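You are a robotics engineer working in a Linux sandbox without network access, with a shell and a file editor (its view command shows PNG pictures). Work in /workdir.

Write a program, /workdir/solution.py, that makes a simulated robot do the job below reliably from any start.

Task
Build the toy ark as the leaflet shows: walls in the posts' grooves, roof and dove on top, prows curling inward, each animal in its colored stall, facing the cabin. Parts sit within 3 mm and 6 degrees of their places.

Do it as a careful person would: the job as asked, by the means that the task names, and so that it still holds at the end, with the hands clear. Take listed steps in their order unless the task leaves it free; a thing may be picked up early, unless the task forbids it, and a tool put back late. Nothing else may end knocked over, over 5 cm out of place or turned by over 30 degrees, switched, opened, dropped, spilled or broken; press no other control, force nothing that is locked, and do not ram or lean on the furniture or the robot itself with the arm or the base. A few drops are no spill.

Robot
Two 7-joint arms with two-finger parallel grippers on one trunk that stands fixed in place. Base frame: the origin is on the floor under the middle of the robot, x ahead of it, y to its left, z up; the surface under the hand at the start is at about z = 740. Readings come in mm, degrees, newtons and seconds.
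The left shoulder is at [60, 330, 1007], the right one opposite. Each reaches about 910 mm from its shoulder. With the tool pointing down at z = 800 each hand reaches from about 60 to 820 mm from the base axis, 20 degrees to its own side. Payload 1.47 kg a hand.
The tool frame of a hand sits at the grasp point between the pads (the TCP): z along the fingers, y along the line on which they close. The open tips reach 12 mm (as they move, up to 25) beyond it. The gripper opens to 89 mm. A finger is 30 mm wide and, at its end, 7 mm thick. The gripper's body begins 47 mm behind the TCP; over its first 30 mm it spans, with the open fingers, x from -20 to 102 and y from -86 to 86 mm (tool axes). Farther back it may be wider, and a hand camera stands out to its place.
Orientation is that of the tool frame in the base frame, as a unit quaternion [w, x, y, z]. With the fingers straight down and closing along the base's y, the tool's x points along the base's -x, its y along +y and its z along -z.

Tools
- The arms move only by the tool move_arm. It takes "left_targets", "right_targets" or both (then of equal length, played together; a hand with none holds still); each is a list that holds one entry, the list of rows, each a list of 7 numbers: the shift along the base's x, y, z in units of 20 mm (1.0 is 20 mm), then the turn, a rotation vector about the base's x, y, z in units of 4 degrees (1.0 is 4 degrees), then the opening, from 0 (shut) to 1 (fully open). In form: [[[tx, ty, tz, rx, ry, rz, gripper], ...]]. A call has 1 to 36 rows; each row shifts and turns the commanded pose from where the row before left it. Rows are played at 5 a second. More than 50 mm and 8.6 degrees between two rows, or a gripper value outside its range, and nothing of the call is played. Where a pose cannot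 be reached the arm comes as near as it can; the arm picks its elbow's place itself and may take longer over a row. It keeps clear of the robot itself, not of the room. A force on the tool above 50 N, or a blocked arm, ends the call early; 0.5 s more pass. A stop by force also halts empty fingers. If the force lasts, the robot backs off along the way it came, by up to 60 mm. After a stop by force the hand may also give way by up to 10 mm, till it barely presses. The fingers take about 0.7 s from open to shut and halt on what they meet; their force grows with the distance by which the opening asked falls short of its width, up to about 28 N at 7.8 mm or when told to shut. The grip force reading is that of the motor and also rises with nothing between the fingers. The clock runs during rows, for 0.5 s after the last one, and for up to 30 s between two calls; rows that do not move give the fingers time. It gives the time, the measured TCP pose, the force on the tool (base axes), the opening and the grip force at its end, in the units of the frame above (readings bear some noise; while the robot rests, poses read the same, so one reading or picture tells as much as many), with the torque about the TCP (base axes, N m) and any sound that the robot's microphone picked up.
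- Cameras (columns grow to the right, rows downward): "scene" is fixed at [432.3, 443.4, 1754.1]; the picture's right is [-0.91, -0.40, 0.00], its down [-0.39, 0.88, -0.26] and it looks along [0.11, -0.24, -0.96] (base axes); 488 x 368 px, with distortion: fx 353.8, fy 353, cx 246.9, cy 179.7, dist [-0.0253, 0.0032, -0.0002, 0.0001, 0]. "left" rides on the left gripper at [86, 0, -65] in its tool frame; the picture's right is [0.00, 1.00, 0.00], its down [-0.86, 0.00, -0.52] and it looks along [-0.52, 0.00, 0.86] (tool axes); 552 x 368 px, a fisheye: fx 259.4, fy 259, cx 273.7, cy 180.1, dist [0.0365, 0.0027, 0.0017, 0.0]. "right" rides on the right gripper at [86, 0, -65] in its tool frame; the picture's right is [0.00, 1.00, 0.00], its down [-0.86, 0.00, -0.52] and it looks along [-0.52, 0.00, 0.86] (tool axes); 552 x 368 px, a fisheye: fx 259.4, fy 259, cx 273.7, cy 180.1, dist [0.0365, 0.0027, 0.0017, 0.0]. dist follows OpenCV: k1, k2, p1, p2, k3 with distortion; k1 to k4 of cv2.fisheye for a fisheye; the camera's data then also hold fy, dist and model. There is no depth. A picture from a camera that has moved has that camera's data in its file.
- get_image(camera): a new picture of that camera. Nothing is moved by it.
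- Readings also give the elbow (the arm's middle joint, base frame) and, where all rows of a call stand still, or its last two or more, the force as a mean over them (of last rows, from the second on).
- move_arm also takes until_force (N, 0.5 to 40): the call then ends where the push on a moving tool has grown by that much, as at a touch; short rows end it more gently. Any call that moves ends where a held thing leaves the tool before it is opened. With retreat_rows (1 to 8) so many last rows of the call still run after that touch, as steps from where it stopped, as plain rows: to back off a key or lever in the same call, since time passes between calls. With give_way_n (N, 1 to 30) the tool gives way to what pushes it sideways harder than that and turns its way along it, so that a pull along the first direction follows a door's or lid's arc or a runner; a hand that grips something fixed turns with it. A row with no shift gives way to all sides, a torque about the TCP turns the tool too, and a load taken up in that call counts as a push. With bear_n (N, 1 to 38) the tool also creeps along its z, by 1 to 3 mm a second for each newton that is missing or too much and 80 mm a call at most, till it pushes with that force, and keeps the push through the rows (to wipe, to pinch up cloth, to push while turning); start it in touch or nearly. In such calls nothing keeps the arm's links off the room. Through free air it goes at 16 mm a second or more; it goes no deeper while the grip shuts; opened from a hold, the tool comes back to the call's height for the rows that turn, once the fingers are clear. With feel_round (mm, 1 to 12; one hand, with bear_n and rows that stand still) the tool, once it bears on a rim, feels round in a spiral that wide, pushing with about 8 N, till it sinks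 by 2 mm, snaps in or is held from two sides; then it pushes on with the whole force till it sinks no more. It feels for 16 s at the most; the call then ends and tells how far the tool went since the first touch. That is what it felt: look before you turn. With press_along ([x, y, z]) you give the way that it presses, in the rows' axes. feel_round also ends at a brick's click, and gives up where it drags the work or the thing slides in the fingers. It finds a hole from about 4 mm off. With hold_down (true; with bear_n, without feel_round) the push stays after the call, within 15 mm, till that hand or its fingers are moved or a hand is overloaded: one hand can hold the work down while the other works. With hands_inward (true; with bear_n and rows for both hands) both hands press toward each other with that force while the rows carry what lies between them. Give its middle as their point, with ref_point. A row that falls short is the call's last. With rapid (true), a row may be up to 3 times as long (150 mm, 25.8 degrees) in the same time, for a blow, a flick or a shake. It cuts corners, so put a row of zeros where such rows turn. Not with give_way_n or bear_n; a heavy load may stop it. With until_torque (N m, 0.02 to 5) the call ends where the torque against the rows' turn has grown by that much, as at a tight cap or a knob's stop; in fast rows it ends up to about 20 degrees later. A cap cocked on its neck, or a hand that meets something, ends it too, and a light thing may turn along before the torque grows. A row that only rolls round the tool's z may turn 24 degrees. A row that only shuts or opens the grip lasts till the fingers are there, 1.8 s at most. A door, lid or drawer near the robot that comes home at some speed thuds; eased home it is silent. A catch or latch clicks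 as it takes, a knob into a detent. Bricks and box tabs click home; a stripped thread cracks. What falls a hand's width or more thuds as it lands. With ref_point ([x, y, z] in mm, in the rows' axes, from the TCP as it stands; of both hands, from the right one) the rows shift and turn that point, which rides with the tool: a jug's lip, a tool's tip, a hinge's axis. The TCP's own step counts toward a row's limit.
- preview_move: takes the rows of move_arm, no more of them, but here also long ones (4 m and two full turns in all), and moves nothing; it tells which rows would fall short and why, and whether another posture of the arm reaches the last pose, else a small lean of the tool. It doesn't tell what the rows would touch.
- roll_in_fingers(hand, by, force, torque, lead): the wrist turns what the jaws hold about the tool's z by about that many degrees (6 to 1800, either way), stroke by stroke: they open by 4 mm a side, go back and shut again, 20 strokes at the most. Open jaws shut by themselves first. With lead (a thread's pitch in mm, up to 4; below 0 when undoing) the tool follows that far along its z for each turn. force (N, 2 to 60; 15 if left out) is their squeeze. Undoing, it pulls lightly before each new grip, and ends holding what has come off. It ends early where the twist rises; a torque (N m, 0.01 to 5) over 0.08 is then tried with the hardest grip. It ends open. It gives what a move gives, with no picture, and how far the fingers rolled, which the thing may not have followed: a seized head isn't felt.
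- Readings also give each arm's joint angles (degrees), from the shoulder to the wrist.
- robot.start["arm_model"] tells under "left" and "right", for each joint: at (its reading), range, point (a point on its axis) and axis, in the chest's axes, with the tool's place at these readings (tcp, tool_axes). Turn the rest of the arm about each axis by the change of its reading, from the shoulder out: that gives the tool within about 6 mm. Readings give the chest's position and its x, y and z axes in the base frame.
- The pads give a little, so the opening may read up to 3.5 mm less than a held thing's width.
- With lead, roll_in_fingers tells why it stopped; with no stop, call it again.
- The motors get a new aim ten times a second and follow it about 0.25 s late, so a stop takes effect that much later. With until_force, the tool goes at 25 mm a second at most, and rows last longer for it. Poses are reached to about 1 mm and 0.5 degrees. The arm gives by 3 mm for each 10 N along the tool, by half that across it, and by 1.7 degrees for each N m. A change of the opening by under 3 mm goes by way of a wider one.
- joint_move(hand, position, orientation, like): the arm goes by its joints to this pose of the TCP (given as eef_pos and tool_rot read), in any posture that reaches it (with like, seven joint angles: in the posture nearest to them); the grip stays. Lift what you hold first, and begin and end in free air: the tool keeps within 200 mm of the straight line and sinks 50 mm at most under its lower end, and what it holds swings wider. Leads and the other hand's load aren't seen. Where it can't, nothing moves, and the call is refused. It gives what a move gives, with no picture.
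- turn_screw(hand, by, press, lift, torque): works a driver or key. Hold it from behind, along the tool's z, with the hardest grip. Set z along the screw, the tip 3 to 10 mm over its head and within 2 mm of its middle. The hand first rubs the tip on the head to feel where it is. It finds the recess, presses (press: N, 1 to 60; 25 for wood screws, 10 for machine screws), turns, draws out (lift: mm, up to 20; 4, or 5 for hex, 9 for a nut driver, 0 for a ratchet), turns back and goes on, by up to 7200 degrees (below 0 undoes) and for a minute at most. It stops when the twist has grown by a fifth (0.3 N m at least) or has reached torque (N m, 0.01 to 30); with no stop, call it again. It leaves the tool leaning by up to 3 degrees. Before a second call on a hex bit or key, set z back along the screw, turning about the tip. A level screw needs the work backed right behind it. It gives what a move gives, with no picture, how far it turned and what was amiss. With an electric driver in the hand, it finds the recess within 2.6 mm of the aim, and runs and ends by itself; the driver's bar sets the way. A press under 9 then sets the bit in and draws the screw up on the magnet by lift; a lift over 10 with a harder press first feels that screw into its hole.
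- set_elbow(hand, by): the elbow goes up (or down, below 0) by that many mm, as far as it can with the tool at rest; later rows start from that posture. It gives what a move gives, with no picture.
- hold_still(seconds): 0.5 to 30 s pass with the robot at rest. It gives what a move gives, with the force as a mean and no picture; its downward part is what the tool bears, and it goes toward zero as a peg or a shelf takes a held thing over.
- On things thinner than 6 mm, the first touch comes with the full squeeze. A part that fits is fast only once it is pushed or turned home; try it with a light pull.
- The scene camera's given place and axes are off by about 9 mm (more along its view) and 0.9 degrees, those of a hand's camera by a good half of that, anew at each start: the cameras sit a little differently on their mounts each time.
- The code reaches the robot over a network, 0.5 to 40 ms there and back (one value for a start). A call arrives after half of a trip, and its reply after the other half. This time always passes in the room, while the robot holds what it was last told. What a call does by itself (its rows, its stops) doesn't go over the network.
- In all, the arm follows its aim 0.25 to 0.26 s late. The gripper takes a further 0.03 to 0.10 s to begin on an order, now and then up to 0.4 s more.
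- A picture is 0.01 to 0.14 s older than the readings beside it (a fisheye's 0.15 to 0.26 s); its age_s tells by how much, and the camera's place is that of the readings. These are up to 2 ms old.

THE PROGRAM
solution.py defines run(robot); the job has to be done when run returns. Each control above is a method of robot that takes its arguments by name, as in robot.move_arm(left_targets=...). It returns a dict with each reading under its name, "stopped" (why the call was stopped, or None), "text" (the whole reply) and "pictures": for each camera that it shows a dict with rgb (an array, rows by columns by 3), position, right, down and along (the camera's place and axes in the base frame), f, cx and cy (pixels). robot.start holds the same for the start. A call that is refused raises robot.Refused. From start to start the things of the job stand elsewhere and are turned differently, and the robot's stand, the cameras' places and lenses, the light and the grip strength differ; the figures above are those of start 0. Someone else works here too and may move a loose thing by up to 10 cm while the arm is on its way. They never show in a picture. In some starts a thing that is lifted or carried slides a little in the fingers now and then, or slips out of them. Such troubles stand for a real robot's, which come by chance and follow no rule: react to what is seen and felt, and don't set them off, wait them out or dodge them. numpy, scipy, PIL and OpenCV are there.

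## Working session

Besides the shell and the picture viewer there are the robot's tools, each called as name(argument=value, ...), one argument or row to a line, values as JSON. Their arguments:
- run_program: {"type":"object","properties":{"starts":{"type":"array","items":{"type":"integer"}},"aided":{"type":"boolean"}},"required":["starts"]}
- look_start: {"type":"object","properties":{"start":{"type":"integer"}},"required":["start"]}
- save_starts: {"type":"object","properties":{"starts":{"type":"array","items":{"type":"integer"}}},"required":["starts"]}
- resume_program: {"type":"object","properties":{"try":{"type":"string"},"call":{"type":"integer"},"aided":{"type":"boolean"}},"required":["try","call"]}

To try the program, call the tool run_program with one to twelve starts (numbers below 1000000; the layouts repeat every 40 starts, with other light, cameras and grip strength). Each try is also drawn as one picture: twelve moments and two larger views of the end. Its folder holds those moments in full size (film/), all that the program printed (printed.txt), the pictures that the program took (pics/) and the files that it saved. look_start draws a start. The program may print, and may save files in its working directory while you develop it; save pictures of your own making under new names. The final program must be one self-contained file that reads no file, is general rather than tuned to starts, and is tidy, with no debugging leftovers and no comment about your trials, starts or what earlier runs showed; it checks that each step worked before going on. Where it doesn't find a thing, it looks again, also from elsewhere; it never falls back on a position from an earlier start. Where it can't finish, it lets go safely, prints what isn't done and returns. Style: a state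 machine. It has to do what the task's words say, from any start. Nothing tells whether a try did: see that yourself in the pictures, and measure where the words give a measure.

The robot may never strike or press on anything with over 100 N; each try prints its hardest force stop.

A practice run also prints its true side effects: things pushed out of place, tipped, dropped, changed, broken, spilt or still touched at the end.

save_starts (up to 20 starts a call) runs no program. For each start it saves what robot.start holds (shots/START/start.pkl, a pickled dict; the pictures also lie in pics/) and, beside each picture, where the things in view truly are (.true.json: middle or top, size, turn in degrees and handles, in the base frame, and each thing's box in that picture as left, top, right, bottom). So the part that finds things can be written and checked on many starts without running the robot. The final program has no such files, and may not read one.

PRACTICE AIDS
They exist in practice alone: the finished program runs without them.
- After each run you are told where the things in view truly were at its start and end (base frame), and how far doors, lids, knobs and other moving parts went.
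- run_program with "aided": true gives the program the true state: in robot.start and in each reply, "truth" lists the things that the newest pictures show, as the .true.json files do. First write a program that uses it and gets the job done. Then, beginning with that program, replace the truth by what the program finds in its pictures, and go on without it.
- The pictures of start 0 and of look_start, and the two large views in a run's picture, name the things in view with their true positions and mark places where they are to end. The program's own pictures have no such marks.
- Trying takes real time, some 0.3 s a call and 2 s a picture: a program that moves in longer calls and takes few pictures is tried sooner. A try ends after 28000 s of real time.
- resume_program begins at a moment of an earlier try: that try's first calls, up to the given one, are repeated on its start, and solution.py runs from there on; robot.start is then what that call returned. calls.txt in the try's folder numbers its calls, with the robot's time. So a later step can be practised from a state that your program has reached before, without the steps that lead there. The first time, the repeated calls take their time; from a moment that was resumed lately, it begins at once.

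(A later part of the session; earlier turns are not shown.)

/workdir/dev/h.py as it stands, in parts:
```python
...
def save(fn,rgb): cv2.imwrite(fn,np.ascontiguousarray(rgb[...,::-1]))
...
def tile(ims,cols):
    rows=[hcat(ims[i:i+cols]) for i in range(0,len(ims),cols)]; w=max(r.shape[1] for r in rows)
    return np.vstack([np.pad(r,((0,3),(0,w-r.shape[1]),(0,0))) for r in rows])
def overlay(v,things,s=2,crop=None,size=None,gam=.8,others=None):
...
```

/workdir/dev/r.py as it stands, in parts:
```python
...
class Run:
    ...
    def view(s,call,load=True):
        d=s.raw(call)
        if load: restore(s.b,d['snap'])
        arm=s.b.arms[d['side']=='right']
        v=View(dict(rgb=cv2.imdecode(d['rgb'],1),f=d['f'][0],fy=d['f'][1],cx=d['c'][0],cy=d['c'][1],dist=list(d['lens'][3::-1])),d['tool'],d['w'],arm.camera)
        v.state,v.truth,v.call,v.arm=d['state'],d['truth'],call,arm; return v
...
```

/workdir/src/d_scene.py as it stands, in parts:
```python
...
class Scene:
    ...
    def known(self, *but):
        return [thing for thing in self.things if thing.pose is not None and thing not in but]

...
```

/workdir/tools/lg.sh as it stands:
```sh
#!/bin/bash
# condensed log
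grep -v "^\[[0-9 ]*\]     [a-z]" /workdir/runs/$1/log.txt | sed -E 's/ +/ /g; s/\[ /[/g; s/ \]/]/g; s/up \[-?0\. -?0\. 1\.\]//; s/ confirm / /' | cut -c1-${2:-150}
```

run_program(
  starts=[0,1,2,5,6,8,9,24,25,31,36,39],
  aided=true,
)

```text
start 0: the program ran to its end; ended at 1194 s after 688 calls; force stops 0; side effects: none; picture: runs/023_start0/film.png
truly, at the start (base frame, mm): ark hull middle [717.0, 163.0, 767.0], turned -86.0 degrees; grooved post middle [526.0, 426.0, 783.0], turned -112.0 degrees; grooved post middle [447.0, 457.0, 783.0], turned 28.0 degrees; grooved post middle [537.0, 522.0, 783.0], turned 14.0 degrees; grooved post middle [543.0, 475.0, 783.0], turned 65.0 degrees; door wall middle [675.0, 446.0, 782.0], turned 0.0 degrees; window wall middle [675.0, 522.0, 782.0], turned 0.0 degrees; end wall middle [675.0, 484.0, 782.0], turned 0.0 degrees; end wall middle [675.0, 408.0, 782.0], turned 0.0 degrees; ark roof middle [772.0, -160.0, 765.0], turned 130.0 degrees; curled prow middle [487.0, -199.0, 781.0], turned -90.0 degrees; curled prow middle [603.0, -199.0, 781.0], turned -90.0 degrees; wooden dove middle [585.0, 21.0, 765.0], turned 42.0 degrees; wooden sheep middle [484.0, 315.0, 759.0], turned -165.0 degrees; wooden sheep middle [479.0, 149.0, 759.0], turned 159.0 degrees; wooden giraffe middle [577.0, 210.0, 780.0], turned -21.0 degrees
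truly, at the end (base frame, mm): ark hull middle [697.0, 161.0, 767.0], turned -89.0 degrees; grooved post middle [661.0, 216.0, 823.0], turned 91.0 degrees; grooved post middle [662.0, 106.0, 823.0], turned -179.0 degrees; grooved post middle [733.0, 217.0, 823.0], turned 1.0 degrees; door wall middle [661.0, 160.0, 830.0], turned -89.0 degrees; end wall middle [697.0, 216.0, 830.0], turned 1.0 degrees; ark roof middle [697.0, 161.0, 883.0], turned 90.0 degrees; curled prow middle [696.0, 348.0, 815.0], turned 91.0 degrees; curled prow middle [699.0, -24.0, 815.0], turned -89.0 degrees; wooden dove middle [698.0, 161.0, 919.0], turned -89.0 degrees; wooden sheep middle [675.0, 304.0, 806.0], turned -89.0 degrees; wooden sheep middle [717.0, 304.0, 806.0], turned -90.0 degrees; wooden giraffe middle [675.0, 256.0, 827.0], turned -90.0 degrees; wooden giraffe middle [718.0, 257.0, 827.0], turned -90.0 degrees; wooden elephant middle [677.0, 65.0, 811.0], turned 91.0 degrees; wooden elephant middle [719.0, 67.0, 811.0], turned 91.0 degrees
Not done: 2 x post

start 1: the program ran to its end; ended at 1323 s after 774 calls; force stops 0; side effects: none; picture: runs/023_start1/film.png
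truly, at the start (base frame, mm): ark hull middle [681.0, -45.0, 767.0], turned -78.0 degrees; grooved post middle [440.0, 218.0, 783.0], turned -85.0 degrees; grooved post middle [478.0, 286.0, 783.0], turned 2.0 degrees; grooved post middle [480.0, 228.0, 783.0], turned -21.0 degrees; grooved post middle [535.0, 271.0, 783.0], turned 84.0 degrees; door wall middle [675.0, 246.0, 782.0], turned 0.0 degrees; window wall middle [675.0, 322.0, 782.0], turned 0.0 degrees; end wall middle [675.0, 284.0, 782.0], turned 0.0 degrees; end wall middle [675.0, 208.0, 782.0], turned 0.0 degrees; ark roof middle [803.0, -363.0, 765.0], turned -8.0 degrees; curled prow middle [487.0, -399.0, 781.0], turned -90.0 degrees; curled prow middle [603.0, -399.0, 781.0], turned -90.0 degrees; wooden dove middle [546.0, -297.0, 765.0], turned -7.0 degrees; wooden sheep middle [463.0, 172.0, 759.0], turned 23.0 degrees; wooden sheep middle [494.0, -181.0, 759.0], turned -90.0 degrees; wooden giraffe middle [531.0, -238.0, 780.0], turned 159.0 degrees
truly, at the end (base frame, mm): ark hull middle [664.0, -48.0, 767.0], turned -88.0 degrees; grooved post middle [702.0, -102.0, 823.0], turned -89.0 degrees; grooved post middle [627.0, 7.0, 823.0], turned 92.0 degrees; grooved post middle [630.0, -104.0, 823.0], turned -178.0 degrees; door wall middle [628.0, -49.0, 830.0], turned -88.0 degrees; ark roof middle [665.0, -48.0, 883.0], turned 92.0 degrees; curled prow middle [669.0, -233.0, 815.0], turned -89.0 degrees; curled prow middle [660.0, 138.0, 815.0], turned 92.0 degrees; wooden dove middle [665.0, -48.0, 919.0], turned -88.0 degrees; wooden sheep middle [681.0, 96.0, 806.0], turned -88.0 degrees; wooden sheep middle [639.0, 95.0, 806.0], turned -88.0 degrees; wooden giraffe middle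 [641.0, 46.0, 827.0], turned -89.0 degrees; wooden giraffe middle [683.0, 48.0, 827.0], turned -88.0 degrees; wooden elephant middle [645.0, -143.0, 811.0], turned 92.0 degrees; wooden elephant middle [688.0, -142.0, 811.0], turned 91.0 degrees; wooden lion middle [648.0, -191.0, 810.0], turned 92.0 degrees
Not done: 1 x post

start 2: the program ran to its end; ended at 1106 s after 633 calls; force stops 0; side effects: none; picture: runs/023_start2/film.png
truly, at the start (base frame, mm): ark hull middle [699.0, -13.0, 767.0], turned -87.0 degrees; grooved post middle [482.0, 364.0, 783.0], turned -91.0 degrees; grooved post middle [531.0, 233.0, 783.0], turned 14.0 degrees; grooved post middle [569.0, 378.0, 783.0], turned 14.0 degrees; grooved post middle [475.0, 323.0, 783.0], turned 65.0 degrees; door wall middle [675.0, 296.0, 782.0], turned 0.0 degrees; window wall middle [675.0, 372.0, 782.0], turned 0.0 degrees; end wall middle [675.0, 334.0, 782.0], turned 0.0 degrees; end wall middle [675.0, 258.0, 782.0], turned 0.0 degrees; ark roof middle [735.0, -331.0, 765.0], turned 157.0 degrees; curled prow middle [487.0, -349.0, 781.0], turned -90.0 degrees; curled prow middle [603.0, -349.0, 781.0], turned -90.0 degrees; wooden dove middle [523.0, -398.0, 765.0], turned 162.0 degrees; wooden sheep middle [567.0, 174.0, 759.0], turned -167.0 degrees; wooden sheep middle [566.0, -276.0, 759.0], turned 55.0 degrees; wooden giraffe middle [527.0, 284.0, 780.0], turned -107.0 degrees
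truly, at the end (base frame, mm): ark hull middle [693.0, -15.0, 767.0], turned -92.0 degrees; grooved post middle [728.0, -71.0, 823.0], turned -92.0 degrees; grooved post middle [658.0, 41.0, 823.0], turned 88.0 degrees; grooved post middle [655.0, -69.0, 823.0], turned 179.0 degrees; door wall middle [657.0, -14.0, 830.0], turned -91.0 degrees; end wall middle [691.0, -69.0, 830.0], turned -2.0 degrees; ark roof middle [693.0, -16.0, 883.0], turned -92.0 degrees; curled prow middle [688.0, -201.0, 815.0], turned -91.0 degrees; curled prow middle [697.0, 171.0, 815.0], turned 89.0 degrees; wooden dove middle [693.0, -16.0, 919.0], turned -92.0 degrees; wooden sheep middle [718.0, 127.0, 806.0], turned -92.0 degrees; wooden sheep middle [676.0, 128.0, 806.0], turned -91.0 degrees; wooden giraffe middle [716.0, 79.0, 827.0], turned -92.0 degrees; wooden giraffe middle [674.0, 81.0, 827.0], turned -92.0 degrees; wooden elephant middle [669.0, -109.0, 811.0], turned 89.0 degrees; wooden elephant middle [712.0, -111.0, 811.0], turned 88.0 degrees
The ark is built.

start 5: the program ran to its end; ended at 1143 s after 660 calls; force stops 0; side effects: none; picture: runs/023_start5/film.png
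truly, at the start (base frame, mm): ark hull middle [679.0, 11.0, 767.0], turned -90.0 degrees; grooved post middle [443.0, 365.0, 783.0], turned -83.0 degrees; grooved post middle [474.0, 253.0, 783.0], turned -4.0 degrees; grooved post middle [558.0, 258.0, 783.0], turned -31.0 degrees; grooved post middle [565.0, 327.0, 783.0], turned 61.0 degrees; door wall middle [675.0, 296.0, 782.0], turned 0.0 degrees; window wall middle [675.0, 372.0, 782.0], turned 0.0 degrees; end wall middle [675.0, 334.0, 782.0], turned 0.0 degrees; end wall middle [675.0, 258.0, 782.0], turned 0.0 degrees; ark roof middle [764.0, -330.0, 765.0], turned 42.0 degrees; curled prow middle [487.0, -349.0, 781.0], turned -90.0 degrees; curled prow middle [603.0, -349.0, 781.0], turned -90.0 degrees; wooden dove middle [521.0, -287.0, 765.0], turned -17.0 degrees; wooden sheep middle [504.0, 66.0, 759.0], turned -60.0 degrees; wooden sheep middle [457.0, -136.0, 759.0], turned 176.0 degrees; wooden giraffe middle [777.0, -29.0, 780.0], turned 86.0 degrees
truly, at the end (base frame, mm): ark hull middle [691.0, 60.0, 767.0], turned -98.0 degrees; grooved post middle [734.0, 109.0, 823.0], turned -8.0 degrees; grooved post middle [662.0, 119.0, 823.0], turned 82.0 degrees; grooved post middle [648.0, 10.0, 823.0], turned 172.0 degrees; door wall middle [655.0, 65.0, 830.0], turned -98.0 degrees; ark roof middle [689.0, 60.0, 883.0], turned 83.0 degrees; curled prow middle [719.0, 369.0, 767.0], turned 154.0 degrees; curled prow middle [666.0, -124.0, 815.0], turned -98.0 degrees; wooden dove middle [689.0, 60.0, 919.0], turned -97.0 degrees; wooden sheep middle [689.0, 204.0, 806.0], turned -98.0 degrees; wooden sheep middle [731.0, 198.0, 806.0], turned -98.0 degrees; wooden giraffe middle [683.0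, 157.0, 827.0], turned -98.0 degrees; wooden giraffe middle [724.0, 151.0, 827.0], turned -98.0 degrees; wooden elephant middle [657.0, -32.0, 811.0], turned 82.0 degrees; wooden elephant middle [699.0, -37.0, 811.0], turned 82.0 degrees; wooden lion middle [692.0, -85.0, 810.0], turned 83.0 degrees
The ark is built.

start 6: the program ran to its end; ended at 1274 s after 720 calls; force stops 0; side effects: none; picture: runs/023_start6/film.png
truly, at the start (base frame, mm): ark hull middle [664.0, 149.0, 767.0], turned -91.0 degrees; grooved post middle [542.0, 420.0, 783.0], turned -95.0 degrees; grooved post middle [476.0, 471.0, 783.0], turned -18.0 degrees; grooved post middle [531.0, 540.0, 783.0], turned -7.0 degrees; grooved post middle [551.0, 462.0, 783.0], turned 92.0 degrees; door wall middle [675.0, 446.0, 782.0], turned 0.0 degrees; window wall middle [675.0, 522.0, 782.0], turned 0.0 degrees; end wall middle [675.0, 484.0, 782.0], turned 0.0 degrees; end wall middle [675.0, 408.0, 782.0], turned 0.0 degrees; ark roof middle [747.0, -138.0, 765.0], turned 7.0 degrees; curled prow middle [487.0, -199.0, 781.0], turned -90.0 degrees; curled prow middle [603.0, -199.0, 781.0], turned -90.0 degrees; wooden dove middle [432.0, 51.0, 765.0], turned -54.0 degrees; wooden sheep middle [460.0, 284.0, 759.0], turned 153.0 degrees; wooden sheep middle [486.0, -61.0, 759.0], turned 76.0 degrees; wooden giraffe middle [788.0, 50.0, 780.0], turned -48.0 degrees
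truly, at the end (base frame, mm): ark hull middle [667.0, 149.0, 767.0], turned -92.0 degrees; grooved post middle [633.0, 205.0, 823.0], turned 87.0 degrees; grooved post middle [701.0, 92.0, 823.0], turned -92.0 degrees; grooved post middle [628.0, 96.0, 823.0], turned 178.0 degrees; end wall middle [665.0, 94.0, 830.0], turned -3.0 degrees; ark roof middle [667.0, 148.0, 883.0], turned 87.0 degrees; curled prow middle [659.0, -37.0, 815.0], turned -92.0 degrees; curled prow middle [674.0, 335.0, 815.0], turned 88.0 degrees; wooden dove middle [667.0, 149.0, 919.0], turned -93.0 degrees; wooden sheep middle [652.0, 292.0, 806.0], turned -92.0 degrees; wooden sheep middle [694.0, 291.0, 806.0], turned -92.0 degrees; wooden giraffe middle [691.0, 243.0, 827.0], turned -93.0 degrees; wooden giraffe middle [649.0, 245.0, 827.0], turned -92.0 degrees; wooden elephant middle [642.0, 54.0, 811.0], turned 88.0 degrees; wooden elephant middle [684.0, 53.0, 811.0], turned 87.0 degrees; wooden lion middle [640.0, 7.0, 810.0], turned 88.0 degrees
Not done: 1 x post

start 8: the program ran to its end; ended at 1301 s after 747 calls; force stops 0; side effects: none; picture: runs/023_start8/film.png
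truly, at the start (base frame, mm): ark hull middle [717.0, -4.0, 767.0], turned -91.0 degrees; grooved post middle [530.0, 354.0, 783.0], turned -80.0 degrees; grooved post middle [571.0, 235.0, 783.0], turned 16.0 degrees; grooved post middle [619.0, 384.0, 783.0], turned -31.0 degrees; grooved post middle [547.0, 278.0, 783.0], turned 106.0 degrees; door wall middle [725.0, 296.0, 782.0], turned 0.0 degrees; window wall middle [725.0, 372.0, 782.0], turned 0.0 degrees; end wall middle [725.0, 334.0, 782.0], turned 0.0 degrees; end wall middle [725.0, 258.0, 782.0], turned 0.0 degrees; ark roof middle [809.0, -321.0, 765.0], turned -97.0 degrees; curled prow middle [537.0, -349.0, 781.0], turned -90.0 degrees; curled prow middle [653.0, -349.0, 781.0], turned -90.0 degrees; wooden dove middle [534.0, -280.0, 765.0], turned -27.0 degrees; wooden sheep middle [535.0, 88.0, 759.0], turned -59.0 degrees; wooden sheep middle [530.0, -186.0, 759.0], turned 79.0 degrees; wooden giraffe middle [837.0, -50.0, 780.0], turned 159.0 degrees
truly, at the end (base frame, mm): ark hull middle [701.0, -5.0, 767.0], turned -92.0 degrees; grooved post middle [666.0, 51.0, 823.0], turned 88.0 degrees; grooved post middle [663.0, -59.0, 823.0], turned 178.0 degrees; door wall middle [664.0, -3.0, 830.0], turned -92.0 degrees; ark roof middle [701.0, -5.0, 883.0], turned -92.0 degrees; curled prow middle [694.0, -191.0, 815.0], turned -92.0 degrees; curled prow middle [706.0, 181.0, 815.0], turned 88.0 degrees; wooden dove middle [701.0, -4.0, 919.0], turned -92.0 degrees; wooden sheep middle [726.0, 137.0, 806.0], turned -92.0 degrees; wooden sheep middle [685.0, 138.0, 806.0], turned -92.0 degrees; wooden giraffe middle [724.0, 90.0, 827.0], turned -92.0 degrees; wooden giraffe middle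 [683.0, 90.0, 827.0], turned -92.0 degrees; wooden elephant middle [677.0, -99.0, 811.0], turned 88.0 degrees; wooden elephant middle [719.0, -102.0, 811.0], turned 88.0 degrees; wooden lion middle [675.0, -147.0, 810.0], turned 89.0 degrees; wooden lion middle [717.0, -148.0, 810.0], turned 88.0 degrees
The ark is built.

start 9: the program ran to its end; ended at 1063 s after 600 calls; force stops 0; side effects: none; picture: runs/023_start9/film.png
truly, at the start (base frame, mm): ark hull middle [683.0, 46.0, 767.0], turned -88.0 degrees; grooved post middle [575.0, 360.0, 783.0], turned -110.0 degrees; grooved post middle [459.0, 316.0, 783.0], turned -19.0 degrees; grooved post middle [465.0, 403.0, 783.0], turned -6.0 degrees; grooved post middle [495.0, 254.0, 783.0], turned 78.0 degrees; door wall middle [675.0, 346.0, 782.0], turned 0.0 degrees; window wall middle [675.0, 422.0, 782.0], turned 0.0 degrees; end wall middle [675.0, 384.0, 782.0], turned 0.0 degrees; end wall middle [675.0, 308.0, 782.0], turned 0.0 degrees; ark roof middle [873.0, -230.0, 765.0], turned -53.0 degrees; curled prow middle [487.0, -299.0, 781.0], turned -90.0 degrees; curled prow middle [603.0, -299.0, 781.0], turned -90.0 degrees; wooden dove middle [530.0, -356.0, 765.0], turned 20.0 degrees; wooden sheep middle [538.0, 437.0, 759.0], turned -151.0 degrees; wooden sheep middle [481.0, -209.0, 759.0], turned 74.0 degrees; wooden giraffe middle [543.0, -226.0, 780.0], turned -102.0 degrees
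truly, at the end (base frame, mm): ark hull middle [685.0, 47.0, 767.0], turned -88.0 degrees; grooved post middle [723.0, -6.0, 823.0], turned -88.0 degrees; grooved post middle [651.0, -9.0, 823.0], turned -177.0 degrees; grooved post middle [718.0, 104.0, 823.0], turned 3.0 degrees; grooved post middle [646.0, 101.0, 823.0], turned 93.0 degrees; door wall middle [649.0, 47.0, 830.0], turned -88.0 degrees; window wall middle [720.0, 50.0, 830.0], turned -87.0 degrees; end wall middle [688.0, -7.0, 830.0], turned 2.0 degrees; end wall middle [683.0, 102.0, 830.0], turned 2.0 degrees; ark roof middle [914.0, -293.0, 765.0], turned -55.0 degrees; curled prow middle [692.0, -138.0, 815.0], turned -87.0 degrees; curled prow middle [677.0, 233.0, 815.0], turned 92.0 degrees; wooden dove middle [530.0, -356.0, 765.0], turned 20.0 degrees; wooden sheep middle [699.0, 192.0, 806.0], turned -88.0 degrees; wooden sheep middle [658.0, 189.0, 806.0], turned -87.0 degrees; wooden giraffe middle [701.0, 143.0, 827.0], turned -87.0 degrees
Not done: 1 x post, 1 x roof, 1 x dove

start 24: the program ran to its end; ended at 1341 s after 785 calls; force stops 0; side effects: none; picture: runs/023_start24/film.png
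truly, at the start (base frame, mm): ark hull middle [716.0, -37.0, 767.0], turned -87.0 degrees; grooved post middle [508.0, 228.0, 783.0], turned -94.0 degrees; grooved post middle [578.0, 215.0, 783.0], turned -10.0 degrees; grooved post middle [454.0, 319.0, 783.0], turned -21.0 degrees; grooved post middle [572.0, 171.0, 783.0], turned 87.0 degrees; door wall middle [675.0, 246.0, 782.0], turned 0.0 degrees; window wall middle [675.0, 322.0, 782.0], turned 0.0 degrees; end wall middle [675.0, 284.0, 782.0], turned 0.0 degrees; end wall middle [675.0, 208.0, 782.0], turned 0.0 degrees; ark roof middle [748.0, -328.0, 765.0], turned -170.0 degrees; curled prow middle [487.0, -399.0, 781.0], turned -90.0 degrees; curled prow middle [603.0, -399.0, 781.0], turned -90.0 degrees; wooden dove middle [569.0, -273.0, 765.0], turned -99.0 degrees; wooden sheep middle [506.0, -124.0, 759.0], turned -71.0 degrees; wooden sheep middle [460.0, -179.0, 759.0], turned 7.0 degrees; wooden giraffe middle [432.0, 125.0, 780.0], turned -90.0 degrees
truly, at the end (base frame, mm): ark hull middle [683.0, -38.0, 767.0], turned -92.0 degrees; grooved post middle [648.0, 18.0, 823.0], turned 89.0 degrees; grooved post middle [720.0, 16.0, 823.0], turned -2.0 degrees; grooved post middle [645.0, -92.0, 823.0], turned 178.0 degrees; door wall middle [647.0, -37.0, 830.0], turned -92.0 degrees; ark roof middle [683.0, -39.0, 883.0], turned -92.0 degrees; curled prow middle [678.0, -225.0, 815.0], turned -91.0 degrees; curled prow middle [688.0, 147.0, 815.0], turned 88.0 degrees; wooden dove middle [683.0, -39.0, 919.0], turned -91.0 degrees; wooden sheep middle [666.0, 105.0, 806.0], turned -92.0 degrees; wooden sheep middle [708.0, 103.0, 806.0], turned -92.0 degrees; wooden giraffe middle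 [707.0, 56.0, 827.0], turned -92.0 degrees; wooden giraffe middle [664.0, 57.0, 827.0], turned -91.0 degrees; wooden elephant middle [660.0, -133.0, 811.0], turned 88.0 degrees; wooden elephant middle [701.0, -135.0, 811.0], turned 88.0 degrees; wooden lion middle [658.0, -181.0, 810.0], turned 88.0 degrees
Not done: 1 x post

start 25: the program ran to its end; ended at 1392 s after 750 calls; force stops 0; side effects: none; picture: runs/023_start25/film.png
truly, at the start (base frame, mm): ark hull middle [707.0, -33.0, 767.0], turned -93.0 degrees; grooved post middle [442.0, 209.0, 783.0], turned -63.0 degrees; grooved post middle [443.0, 275.0, 783.0], turned 21.0 degrees; grooved post middle [524.0, 305.0, 783.0], turned -18.0 degrees; grooved post middle [520.0, 266.0, 783.0], turned 98.0 degrees; door wall middle [675.0, 246.0, 782.0], turned 0.0 degrees; window wall middle [675.0, 322.0, 782.0], turned 0.0 degrees; end wall middle [675.0, 284.0, 782.0], turned 0.0 degrees; end wall middle [675.0, 208.0, 782.0], turned 0.0 degrees; ark roof middle [705.0, -362.0, 765.0], turned 111.0 degrees; curled prow middle [487.0, -399.0, 781.0], turned -90.0 degrees; curled prow middle [603.0, -399.0, 781.0], turned -90.0 degrees; wooden dove middle [601.0, -356.0, 765.0], turned 105.0 degrees; wooden sheep middle [529.0, 149.0, 759.0], turned 115.0 degrees; wooden sheep middle [545.0, -243.0, 759.0], turned -3.0 degrees; wooden giraffe middle [535.0, -8.0, 780.0], turned -126.0 degrees
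truly, at the end (base frame, mm): ark hull middle [682.0, -29.0, 767.0], turned -87.0 degrees; ark roof middle [682.0, -29.0, 883.0], turned -87.0 degrees; curled prow middle [693.0, -215.0, 815.0], turned -87.0 degrees; curled prow middle [672.0, 157.0, 815.0], turned 93.0 degrees; wooden dove middle [682.0, -29.0, 919.0], turned -87.0 degrees; wooden sheep middle [696.0, 115.0, 806.0], turned -87.0 degrees; wooden sheep middle [653.0, 113.0, 806.0], turned -87.0 degrees; wooden giraffe middle [656.0, 65.0, 827.0], turned -87.0 degrees; wooden giraffe middle [698.0, 68.0, 827.0], turned -87.0 degrees; wooden elephant middle [667.0, -125.0, 811.0], turned 94.0 degrees; wooden elephant middle [709.0, -123.0, 811.0], turned 93.0 degrees; wooden lion middle [712.0, -170.0, 810.0], turned 94.0 degrees; wooden lion middle [494.0, 62.0, 748.0], turned -95.0 degrees; thumb nut middle [475.0, -535.0, 748.0], turned 0.0 degrees; thumb nut middle [475.0, -597.0, 748.0], turned 0.0 degrees; thumb nut middle [475.0, -659.0, 748.0], turned 0.0 degrees
Not done: 1 x lion

start 31: the program ran to its end; ended at 1317 s after 750 calls; force stops 0; side effects: none; picture: runs/023_start31/film.png
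truly, at the start (base frame, mm): ark hull middle [716.0, 14.0, 767.0], turned -95.0 degrees; grooved post middle [457.0, 399.0, 783.0], turned -90.0 degrees; grooved post middle [512.0, 267.0, 783.0], turned 16.0 degrees; grooved post middle [495.0, 363.0, 783.0], turned 23.0 degrees; grooved post middle [525.0, 201.0, 783.0], turned 76.0 degrees; door wall middle [675.0, 296.0, 782.0], turned 0.0 degrees; window wall middle [675.0, 372.0, 782.0], turned 0.0 degrees; end wall middle [675.0, 334.0, 782.0], turned 0.0 degrees; end wall middle [675.0, 258.0, 782.0], turned 0.0 degrees; ark roof middle [735.0, -341.0, 765.0], turned -166.0 degrees; curled prow middle [487.0, -349.0, 781.0], turned -90.0 degrees; curled prow middle [603.0, -349.0, 781.0], turned -90.0 degrees; wooden dove middle [569.0, -379.0, 765.0], turned -114.0 degrees; wooden sheep middle [512.0, 140.0, 759.0], turned 112.0 degrees; wooden sheep middle [852.0, -209.0, 759.0], turned -165.0 degrees; wooden giraffe middle [582.0, 149.0, 780.0], turned 61.0 degrees
truly, at the end (base frame, mm): ark hull middle [695.0, 16.0, 767.0], turned -90.0 degrees; grooved post middle [659.0, -39.0, 823.0], turned 180.0 degrees; grooved post middle [660.0, 71.0, 823.0], turned 90.0 degrees; door wall middle [659.0, 16.0, 830.0], turned -90.0 degrees; ark roof middle [696.0, 15.0, 883.0], turned -90.0 degrees; curled prow middle [694.0, -170.0, 815.0], turned -90.0 degrees; curled prow middle [696.0, 202.0, 815.0], turned 90.0 degrees; wooden dove middle [696.0, 15.0, 919.0], turned -91.0 degrees; wooden sheep middle [717.0, 158.0, 806.0], turned -90.0 degrees; wooden sheep middle [675.0, 159.0, 806.0], turned -90.0 degrees; wooden giraffe middle [716.0, 110.0, 827.0], turned -90.0 degrees; wooden giraffe middle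 [674.0, 112.0, 830.0], turned -90.0 degrees; wooden elephant middle [674.0, -80.0, 811.0], turned 90.0 degrees; wooden elephant middle [716.0, -80.0, 811.0], turned 90.0 degrees; wooden lion middle [674.0, -127.0, 810.0], turned 90.0 degrees; wooden lion middle [716.0, -128.0, 810.0], turned 90.0 degrees
The ark is built.

start 36: the program ran to its end; ended at 1284 s after 730 calls; force stops 0; side effects: none; picture: runs/023_start36/film.png
truly, at the start (base frame, mm): ark hull middle [703.0, -38.0, 767.0], turned 91.0 degrees; grooved post middle [571.0, 255.0, 783.0], turned -79.0 degrees; grooved post middle [436.0, 334.0, 783.0], turned -20.0 degrees; grooved post middle [570.0, 377.0, 783.0], turned -27.0 degrees; grooved post middle [458.0, 260.0, 783.0], turned 113.0 degrees; door wall middle [675.0, 296.0, 782.0], turned 0.0 degrees; window wall middle [675.0, 372.0, 782.0], turned 0.0 degrees; end wall middle [675.0, 334.0, 782.0], turned 0.0 degrees; end wall middle [675.0, 258.0, 782.0], turned 0.0 degrees; ark roof middle [851.0, -344.0, 765.0], turned -1.0 degrees; curled prow middle [487.0, -349.0, 781.0], turned -90.0 degrees; curled prow middle [603.0, -349.0, 781.0], turned -90.0 degrees; wooden dove middle [547.0, -128.0, 765.0], turned -74.0 degrees; wooden sheep middle [481.0, -16.0, 759.0], turned 20.0 degrees; wooden sheep middle [707.0, -284.0, 759.0], turned 18.0 degrees; wooden giraffe middle [583.0, 158.0, 780.0], turned -96.0 degrees
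truly, at the end (base frame, mm): ark hull middle [678.0, -38.0, 767.0], turned 87.0 degrees; grooved post middle [645.0, 19.0, 823.0], turned 87.0 degrees; grooved post middle [639.0, -92.0, 823.0], turned 177.0 degrees; window wall middle [643.0, -37.0, 830.0], turned 87.0 degrees; ark roof middle [678.0, -39.0, 883.0], turned 87.0 degrees; curled prow middle [669.0, -224.0, 815.0], turned -93.0 degrees; curled prow middle [688.0, 148.0, 815.0], turned 87.0 degrees; wooden dove middle [678.0, -40.0, 919.0], turned 87.0 degrees; wooden sheep middle [691.0, -183.0, 806.0], turned 87.0 degrees; wooden sheep middle [650.0, -180.0, 806.0], turned 87.0 degrees; wooden giraffe middle [694.0, -134.0, 827.0], turned 87.0 degrees; wooden giraffe middle [652.0, -132.0, 827.0], turned 87.0 degrees; wooden elephant middle [663.0, 58.0, 811.0], turned -93.0 degrees; wooden elephant middle [704.0, 56.0, 811.0], turned -93.0 degrees; wooden lion middle [665.0, 106.0, 810.0], turned -93.0 degrees; wooden lion middle [706.0, 104.0, 810.0], turned -93.0 degrees
The ark is built.

start 39: the program ran to its end; ended at 1672 s after 912 calls; force stops 0; side effects: none; picture: runs/023_start39/film.png
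truly, at the start (base frame, mm): ark hull middle [666.0, -55.0, 767.0], turned -91.0 degrees; grooved post middle [572.0, 234.0, 783.0], turned -97.0 degrees; grooved post middle [506.0, 137.0, 783.0], turned 17.0 degrees; grooved post middle [496.0, 197.0, 783.0], turned -5.0 degrees; grooved post middle [471.0, 288.0, 783.0], turned 95.0 degrees; door wall middle [675.0, 246.0, 782.0], turned 0.0 degrees; window wall middle [675.0, 322.0, 782.0], turned 0.0 degrees; end wall middle [675.0, 284.0, 782.0], turned 0.0 degrees; end wall middle [675.0, 208.0, 782.0], turned 0.0 degrees; ark roof middle [811.0, -342.0, 765.0], turned -168.0 degrees; curled prow middle [487.0, -399.0, 781.0], turned -90.0 degrees; curled prow middle [603.0, -399.0, 781.0], turned -90.0 degrees; wooden dove middle [447.0, -382.0, 765.0], turned 30.0 degrees; wooden sheep middle [778.0, 65.0, 759.0], turned 136.0 degrees; wooden sheep middle [620.0, -342.0, 759.0], turned -177.0 degrees; wooden giraffe middle [793.0, -23.0, 780.0], turned 15.0 degrees
truly, at the end (base frame, mm): ark hull middle [669.0, -57.0, 767.0], turned -92.0 degrees; ark roof middle [669.0, -58.0, 883.0], turned -92.0 degrees; curled prow middle [673.0, 128.0, 815.0], turned 89.0 degrees; curled prow middle [664.0, -243.0, 815.0], turned -92.0 degrees; wooden dove middle [669.0, -58.0, 919.0], turned -92.0 degrees; wooden sheep middle [693.0, 87.0, 806.0], turned 88.0 degrees; wooden sheep middle [648.0, 146.0, 748.0], turned -56.0 degrees; wooden giraffe middle [650.0, 38.0, 827.0], turned -92.0 degrees; wooden giraffe middle [693.0, 37.0, 827.0], turned -92.0 degrees; wooden elephant middle [645.0, -152.0, 811.0], turned 89.0 degrees; wooden elephant middle [687.0, -153.0, 811.0], turned 88.0 degrees; wooden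 lion middle [644.0, -200.0, 810.0], turned 88.0 degrees; wooden lion middle [685.0, -201.0, 810.0], turned 88.0 degrees; leaflet middle [960.0, -9.0, 873.0], turned -97.0 degrees
```

```bash
cd /workdir; for s in 0 1 2 5 6 8 9 24 25 31 36 39; do echo "== $s $(tail -1 runs/023_start$s/log.txt)"; tools/lg.sh 023_start$s 165 | grep -E "SETBACK|False [-0-9]+\.[0-9][0-9] |state (search|replan|withdraw|inspect)|slippage -?[1-9]|missing \['|STOP [a-z]|TEXT" | grep -v "TEXT.*held thing\|STOP.*held thing" | cut -c1-150 | head -24; done
```

```text
== 0 [687 1194] END ['post', 'post'] cpu 137 MB 203 setbacks 0
[89 157] state search
[109 185] state search
[623 1074] state inspect
[653 1119] state inspect
== 1 [772 1323] END ['post'] cpu 182 MB 203 setbacks 0
[78 107] survey cpu 63 missing ['sheep']
[78 107] state search
[116 185] search cpu 10 missing ['sheep']
[116 185] state search
[154 242] search cpu 12 missing ['sheep']
[154 242] state search
[192 310] search cpu 13 missing ['sheep']
[202 340] state search
[706 1212] state inspect
[738 1258] state inspect
== 2 [629 1106] END [] cpu 111 MB 203 setbacks 0
[90 158] state search
[596 1044] state inspect
== 5 [659 1143] END [] cpu 113 MB 203 setbacks 1
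[78 108] ===== right giraffe [777.3 -29.8 739.9] yaw 86.5  cost 11.1 lean 45 45 -> [555. -180. 740.] STOP tool [-22. -0. 61.]
[548 957] align hull False 0.47 [0. -0. 0. 0. 0. -0.] TRUE [10.8 49. 0.1] yaw -8 tilt 0
[548 957] SETBACK in align align: the hull is not seen where it was
[550 959] state search
[561 972] state replan
[565 981] slippage -10.0 TRUE [-0.3 -5.9 0.3] yaw -0 tilt 22
[626 1085] state inspect
== 6 [718 1274] END ['post'] cpu 136 MB 204 setbacks 0
[78 110] ===== left elephant [817.7 212.4 739.8] yaw 60.3  cost 5.5 lean 24 24 -> [470. -305. 740.] STOP tool [1. 3. 38.]
[101 177] ===== left giraffe [787.4 51.3 739.8] yaw -47.8  cost 3.2 lean 24 24 -> [545. 330. 740.] STOP tool [-11. -0. 64.]
[437 778] slippage -3.5 TRUE [42. -1.5 -65.7] yaw -0 tilt 0
[490 877] slippage -2.0 
[653 1161] state inspect
[684 1205] state inspect
== 8 [746 1301] END [] cpu 121 MB 204 setbacks 0
[89 153] state search
[110 188] state search
[120 203] ===== left giraffe [837.4 -50.2 739.5] yaw 159.1  cost 6.3 lean 36 36 -> [525. -20. 740.] STOP tool [23. -0. 71.]
[368 629] ===== left elephant [640.2 320. 739.5] yaw 123.5  cost 7.2 lean 0 0 -> [555. -95. 740.] STOP tool [-6. -0. 52.]
[596 1043] ===== right prow [652.9 -345.3 745.7] yaw -89.8 up [-0. 0.01 1.] cost 11.0 lean 0 0 -> [515. 0. 740.] STOP tool [7. -0. 56.]
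[657 1150] state search
[713 1245] state inspect
== 9 [598 1063] END ['post', 'roof', 'dove'] cpu 126 MB 203 setbacks 0
[547 959] state search
[557 973] state inspect
[577 1004] state inspect
== 24 [784 1341] END ['post'] cpu 135 MB 203 setbacks 0
[90 157] state search
[100 172] ===== right giraffe [605.2 -51. 739.7] yaw -77.3  cost 3.3 lean 0 0 -> [540. 65. 740.] STOP tool [14. -0. 85.]
[134 228] state search
[155 261] state search
[408 692] state withdraw
[448 759] state withdraw
[480 811] slippage -5.0 TRUE [0. -0.3 -3.1] yaw 0 tilt 2
[718 1225] state inspect
[750 1274] state inspect
== 25 [748 1392] END ['lion'] cpu 238 MB 204 setbacks 1
[89 158] state search
[110 191] state search
[131 224] state search
[425 722] slippage -3.0 TRUE [0.2 -1.3 -4.4] yaw 0 tilt 4
[454 780] SETBACK in transport transport: the right arm was stopped (right hand): the held thing left the tool; the commanded pose is now the measured
[457 782] state search
[489 834] ===== left sheep [528.9 147.6 739.8] yaw 115.0  cost 0.7 lean 0 0 -> [470. -45. 740.] STOP tool [-0. -0. 35.]
[513 890] ===== left sheep [470.7 -44.6 739.8] yaw -0.3  cost 0.7 lean 0 0 -> [515. -45. 740.] STOP tool [-0. -0. 35.]
[536 941] ===== left sheep [514.8 -44.9 739.8] yaw 0.1  cost 0.7 lean 0 0 -> [470. -45. 740.] STOP tool [-0. -0. 35.]
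[596 1082] slippage 5.0 TRUE [-0.2 1.2 0.6] yaw 0 tilt 0
[623 1140] slippage -2.5 TRUE [0.5 -1.1 -2.5] yaw 0 tilt 0
[648 1191] slippage 5.0 TRUE [-0.4 0.4 -1.2] yaw 0 tilt 3
[657 1206] state withdraw
[715 1322] state inspect
== 31 [750 1317] END [] cpu 115 MB 203 setbacks 0
[78 114] ===== left giraffe [581.3 148. 739.8] yaw 60.8  cost 1.4 lean 0 0 -> [475. -35. 740.] STOP tool [-11. -0. 48.]
[112 201] state search
[133 232] state search
[144 248] ===== right sheep [852.6 -208.4 739.8] yaw -164.6  cost 2.5 lean 24 24 -> [465. -125. 740.] STOP tool [6. -0. 39.]
[464 821] slippage -13.0 TRUE [42.7 0.2 -65.2] yaw 0 tilt 0
[551 974] state withdraw
[620 1092] ===== right prow [602.9 -345. 745.9] yaw -90.0  cost 10.7 lean 12 12 -> [487. -345. 746.] STOP tool [4. -0. 58.]
[686 1207] slippage -6.5 TRUE [-0.5 -0.1 -2.9] yaw 0 tilt 3
[717 1257] state inspect
== 36 [726 1284] END [] cpu 113 MB 203 setbacks 0
[90 161] state search
[111 195] state search
[132 229] state search
[142 243] ===== right sheep [706.4 -284.5 740.] yaw 18.7  cost 0.7 lean 0 0 -> [470. 145. 740.] STOP tool [-0. -0. 35.]
[393 686] ===== right elephant [433.3 -432.8 740.] yaw 84.1  cost 7.2 lean 12 12 -> [470. 240. 740.] STOP tool [-3. -0. 37.]
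[692 1226] state inspect
== 39 [912 1672] END ['post', 'sheep', 'sheep'] cpu 192 MB 204 setbacks 1
[78 107] ===== right giraffe [791.8 -23.3 739.2] yaw 14.6  cost 3.2 lean 24 24 -> [540. -245. 739.] STOP tool [-17. -0. 52.]
[102 178] ===== left sheep [779. 64.5 739.2] yaw 136.2  cost 2.8 lean 24 24 -> [460. -295. 739.] STOP tool [6. -0. 47.]
[198 345] slippage -5.0 TRUE [2. -0.3 -4.6] yaw -0 tilt 1
[353 607] slippage -3.0 
[515 900] ===== right sheep [621.2 -341.9 739.2] yaw -177.5  cost 7.2 lean 12 12 -> [470. 0. 739.] STOP tool [-10. -0. 36.]
[664 1165] state inspect
[696 1217] ===== left sheep [650.7 86.6 786.7] yaw 88.8  cost 1.2 lean 0 0 -> [470. 0. 739.] STOP tool [-0. -0. 43.]
[746 1336] state inspect
[777 1385] ===== left sheep [692.8 84.6 786.7] yaw 88.7 up [0. -0.01 1.] cost 1.3 lean 1 0 -> [470. 0. 739.] STOP tool [-0. -0. 43.]
[801 1443] ===== left sheep [651.1 87.5 786.7] yaw 88.6 up [-0. 0.01 1.] cost 1.1 lean 1 0 -> [515. 90. 739.] STOP tool [-6. -0. 41.]
[864 1589] SETBACK in transport transport: the left arm was stopped (left hand): the held thing left the tool; the commanded pose is now the measured 
[867 1592] state search
[881 1613] state inspect
```

```bash
cd /workdir && for s in 0 1 6 9 24; do echo "== $s"; tools/lg.sh 023_start$s 130 | grep -E "inspect (post|hull)" | head -5; done; echo; tools/lg.sh 023_start9 150 | sed -n '/===== right roof/,/state inspect/p'
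```

```text
== 0
[653 1119] inspect hull True 1.64 [0.8 -0.1 -0. 0. 0. -0.06] TRUE [-0.2 -0.4 0.3] yaw 1 tilt 0
[653 1119] inspect post True 1.57 [1.1 0.49 -0.02 -0.58 -0.16 90.] TRUE [1. 0.6 0.4] yaw -90 tilt 0
[653 1119] inspect post True 1.48 [-0.26 -0.38 -0. -0.6 -0.99 0.06] TRUE [0.3 0.6 0.3] yaw 0 tilt 0
[653 1119] inspect post True 1.48 [-1.2 0.21 -0.02 -0.75 -0.12 90.17] TRUE [0.9 0.2 0.3] yaw -89 tilt 0
[653 1119] inspect post True 1.84 [-0.12 0.13 0. 0.08 -0.74 0.3] TRUE [-0.1 -0.8 0.3] yaw 0 tilt 0
== 1
[738 1258] inspect hull True 1.65 [-0.21 0.01 0. -0. 0. -0.29] TRUE [-0.4 -0.3 0.3] yaw 0 tilt 0
[738 1258] inspect post True 1.88 [-0.73 0.54 -0.01 -0.63 0.59 0.08] TRUE [0.1 0.5 0.4] yaw 1 tilt 0
[738 1258] inspect post True 1.71 [-0.21 -0.39 -0. -0.8 -0.65 0.07] TRUE [0. 0.8 0.3] yaw 1 tilt 0
[738 1258] inspect post True 1.70 [0.59 0.58 -0.01 -0.18 -0.82 0.36] TRUE [-0.1 -0.2 0.4] yaw -1 tilt 0
[738 1258] inspect post True 1.60 [-1.25 0.2 -0.01 -0.54 0.26 90.17] TRUE [0.6 0.4 0.3] yaw -91 tilt 0
== 6
[684 1205] inspect hull True 1.63 [-0.32 0.22 0. 0. 0. 0.17] TRUE [0.3 0.1 0.2] yaw 0 tilt 0
[684 1205] inspect post True 1.72 [0.84 0.96 -0.01 -0.05 0.19 0.22] TRUE [-0.2 -1.2 0.3] yaw -1 tilt 0
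[684 1205] inspect post True 1.83 [-0.1 0.7 -0.02 0.4 0.61 0.09] TRUE [-0.7 0.8 0.3] yaw 1 tilt 0
[684 1205] inspect post True 1.51 [0.26 0.33 -0.01 0.26 -0.91 0.23] TRUE [0.5 -0.7 0.3] yaw 0 tilt 0
[684 1205] inspect post True 1.55 [-0.25 -0.11 -0. 0.34 -0.47 89.86] TRUE [-0.1 1.9 0.3] yaw -90 tilt 0
== 9
[577 1004] inspect hull True 1.63 [0.11 -0.93 0. 0. 0. -0.35] TRUE [0.3 -0.2 0.5] yaw -0 tilt 0
[577 1004] inspect post True 1.64 [-0.43 -0.98 0.12 -0.03 -0.2 0.02] TRUE [-0.6 0. 0.4] yaw 0 tilt 0
[577 1004] inspect post True 1.51 [-0.59 -0.2 0.04 0.45 -0.02 90.07] TRUE [-0.4 0.1 0.5] yaw -90 tilt 0
[577 1004] inspect post True 1.70 [0.5 0.93 0.09 0.64 -0.38 -0.36] TRUE [-0.3 0.4 0.5] yaw -0 tilt 0
[577 1004] inspect post True 1.77 [0.76 -0.29 0.2 0.01 -0.23 0.26] TRUE [-0.4 0.4 0.3] yaw 0 tilt 0
== 24
[750 1274] inspect hull True 1.58 [-0.52 -0.08 -0. -0. 0. 0.04] TRUE [0.2 0.5 0.3] yaw -0 tilt 0
[750 1274] inspect post True 1.48 [-0.18 -1.13 0.01 0.19 0.15 -0.29] TRUE [0.5 0.8 0.3] yaw -0 tilt 0
[750 1274] inspect post True 1.68 [-1.02 -0.37 0.01 -0.35 -0.33 0.16] TRUE [0.9 0.5 0.3] yaw -1 tilt 0
[750 1274] inspect post True 1.71 [0.14 0.57 -0.01 -0.43 -0.2 -0.09] TRUE [-0.7 1.5 0.3] yaw -0 tilt 0
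[750 1274] inspect post True 1.74 [0.18 -0.15 -0.01 0.02 -0.24 -89.91] TRUE [-0.4 0.5 0.4] yaw 90 tilt 0

[535 934] ===== right roof [873.1 -229.8 739.5] yaw -52.8  cost 2.8 lean 42 PULL tool [-40. 17. 67.]
[542 950] approach roof True 1.83 [0.13 -0.57 -0. 0. 0. 0.15] TRUE [0.3 0.3 0.5] yaw -0 tilt 0
[542 950] state drag
[547 959] state search
[557 973] search cpu 2 missing []
[557 973] state inspect
```

```bash
cd /workdir && tools/lg.sh 023_start5 150 | sed -n '/^\[5[3-8][0-9] /p' | head -30; tools/lg.sh 023_start5 130 | grep "inspect \(prow\|hull\)"; echo; tools/lg.sh 023_start31 150 | sed -n '/^\[4[4-7][0-9] /p'; tools/lg.sh 023_start31 130 | grep "inspect gir"
```

```text
[532 925] release prow True 1.56 [-0.14 0.12 -0.01 0.12 0.18 -0.02] TRUE [0.2 -0.3 0.8] yaw -1 tilt 0
[532 925] ===== left prow [486.7 -345.3 746.] yaw -90.5 up [0. 0.01 1.] cost 4.6 lean 36 36 -> [682. 193. 780.] tool [-2. -0. 70.]
[539 939] approach prow True 1.95 [-0.18 0.03 0. 0.12 -0.42 0.15] TRUE [0.2 -0.6 0.6] yaw 0 tilt 0
[543 948] picked w 13.9 dev [-0.72 0. 1.15 -0. 0.04 0.]
[548 957] align hull False 0.47 [0. -0. 0. 0. 0. -0.] TRUE [10.8 49. 0.1] yaw -8 tilt 0
[548 957] SETBACK in align align: the hull is not seen where it was
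[548 957] state recover
[550 959] state search
[561 972] search cpu 1 missing []
[561 972] state replan
[565 981] align hull True 1.77 [-0.61 -0.41 -0. 0. 0. -0.25] TRUE [0.4 -0.2 0.1] yaw 0 tilt 0
[565 981] slippage -10.0 TRUE [-0.3 -5.9 0.3] yaw -0 tilt 22
[569 987] glide False [-0.61 -1.28 -4.26 0.07 -0.02 -0.26] [0.9 -1.3 1.2]
[570 989] glide True [0.16 -0.97 -11.86 0.07 -0.02 -0.26] [0. -0.3 -0.5]
[571 991] rub 0.6 [0.14 -1.63 -11.97 -0.27 0.08 -0.29] [-0.6 1.5 5.7]
[572 992] glide True [0. -1.5 -11.97 -0.09 0.12 -0.31] [0.2 0.3 0.1]
[573 995] rub 1.2 [-0.04 -1.68 -12.07 -0.07 0.1 -0.39] [-1.3 1.7 4.8]
[574 996] glide True [0.02 -1.6 -12.17 -0.09 0.12 -0.31] [0.2 -0.4 0.]
[574 996] seated at [0.02 -1.6 1.83 -0.09 0.12 -0.31] F [0.2 -0.4 0.]
[578 1001] release prow True 1.23 [0.2 -0.16 -0. 0.9 0.92 0.] 
[578 1001] ===== right roof [764.3 -330.5 739.9] yaw 42.3  cost 4.2 lean 24 24 -> [691. 60. 858.] tool [-27. 0. 66.]
[585 1016] approach roof True 1.61 [-0.08 0.38 -0. -0. 0. -0.06] TRUE [0.1 0.3 0.1] yaw -0 tilt 0
[589 1024] picked w 16.0 dev [-0.69 0. -0.98 0. 0.02 0.]
[657 1133] inspect hull True 1.66 [-0.11 0.2 -0. -0. -0. -0.01] TRUE [-0. 0.3 0.1] yaw -0 tilt 0
[657 1133] inspect prow True 1.71 [-0.32 -0.19 0.04 -0.19 -0.06 0.1] TRUE [-0.1 -0. 0.7] yaw -0 tilt 0
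[657 1133] inspect prow True 0.94 [-0.14 0.08 -0.03 1.45 -0.66 0.19] 

[442 777] glide False [0.32 -0.28 -4.81 0. 0.02 -0.17] [-0.3 0.6 0.2]
[443 778] glide False [0.32 0.06 -7.11 0.16 0.02 -0.17] [0.2 -0.4 2.]
[444 779] glide True [0.32 -0.18 -7.11 0. 0.02 -0.17] [0.9 0.2 -0.5]
[444 779] seated at [0.32 -0.18 -0.61 0. 0.02 -0.17] F [0.9 0.2 -0.5]
[448 785] release giraffe True 1.60 [-1.19 -0.24 0.02 -0.16 0.56 0.08] TRUE [0.4 -0.7 -0.3] yaw -0 tilt 0
[448 785] ===== right giraffe [586.8 -254.1 739.8] yaw 20.7  cost 5.3 lean 24 24 -> [674. 111. 787.] tool [8. -0. 81.]
[455 802] approach giraffe True 1.55 [-0.17 0.11 -0. -0. 0. 0.31] 
[459 810] picked w 13.9 dev [-0.35 0. -0.01 0. -0.01 0.]
[464 821] align hull True 1.77 [0.2 -0.33 -0. -0. -0. -0.11] TRUE [0.6 0.3 0.2] yaw 0 tilt 0
[464 821] slippage -13.0 TRUE [42.7 0.2 -65.2] yaw 0 tilt 0
[468 827] glide False [0.37 -0.46 -4.18 -0.08 0.17 -0.29] [0.7 -0.4 0.4]
[469 828] glide True [0.27 -0.46 -4.28 -0.08 0.17 -0.29] [0. 0.1 0.5]
[470 830] rub 0.6 [-0.72 0.42 -4.65 0.09 0.35 -0.24] [0.2 0.6 4.3]
[471 831] glide True [-0.59 0.02 -4.56 -0.15 0.27 -0.19] [-0.1 -0.4 0.2]
[472 834] rub 1.2 [-0.82 0.37 -4.64 -0.01 0.41 -0.3] [1. 0.9 5.6]
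[473 835] glide True [-0.72 -0.01 -4.55 -0.23 0.35 -0.17] [0.4 -0.2 1.7]
[473 835] seated at [-0.72 -0.01 1.95 -0.23 0.35 -0.17] F [0.4 -0.2 1.7]
[477 840] release giraffe True 1.36 [-0.74 -0.14 -0.01 0.3 -0.65 0.14] TRUE [42.7 -0.9 -0.3] yaw -0 tilt 0
[477 840] ===== right lion [469.7 -268.4 739.8] yaw 33.6  cost 1.0 lean 0 0 -> [715. -129. 787.] tool [-6. -0. 42.]
[748 1308] inspect giraffe True 1.19 [-0.1 0.69 -0.04 0.66 -1.02 0.37] TRUE [41.3 -2.7 -0.3] yaw -0 tilt 0
[748 1308] inspect giraffe True 1.33 [-0.07 -0.48 -0.07 -0.19 0.64 0.27] TRUE [-0.3 -1. -0.2] yaw -0 tilt 0
```

```bash
cd /workdir && cat > /tmp/v1.py <<'E'
exec(open('/workdir/dev/r.py').read())
ims=[]
for a in sys.argv[1:]:
    name,call=a.split(':'); R=Run(name); v=R.view(int(call)); th=R.b.move.thing
    ims.append(overlay(v,[th] if th.pose is not None else [],s=1,others=R.S.known()))
save('/workdir/view/a.png',tile(ims,3 if len(ims)>4 else 2))
E
python /tmp/v1.py 023_start5:548 023_start5:565 023_start5:578 023_start31:464 023_start31:477 023_start25:648
```

```text
(no output)
```

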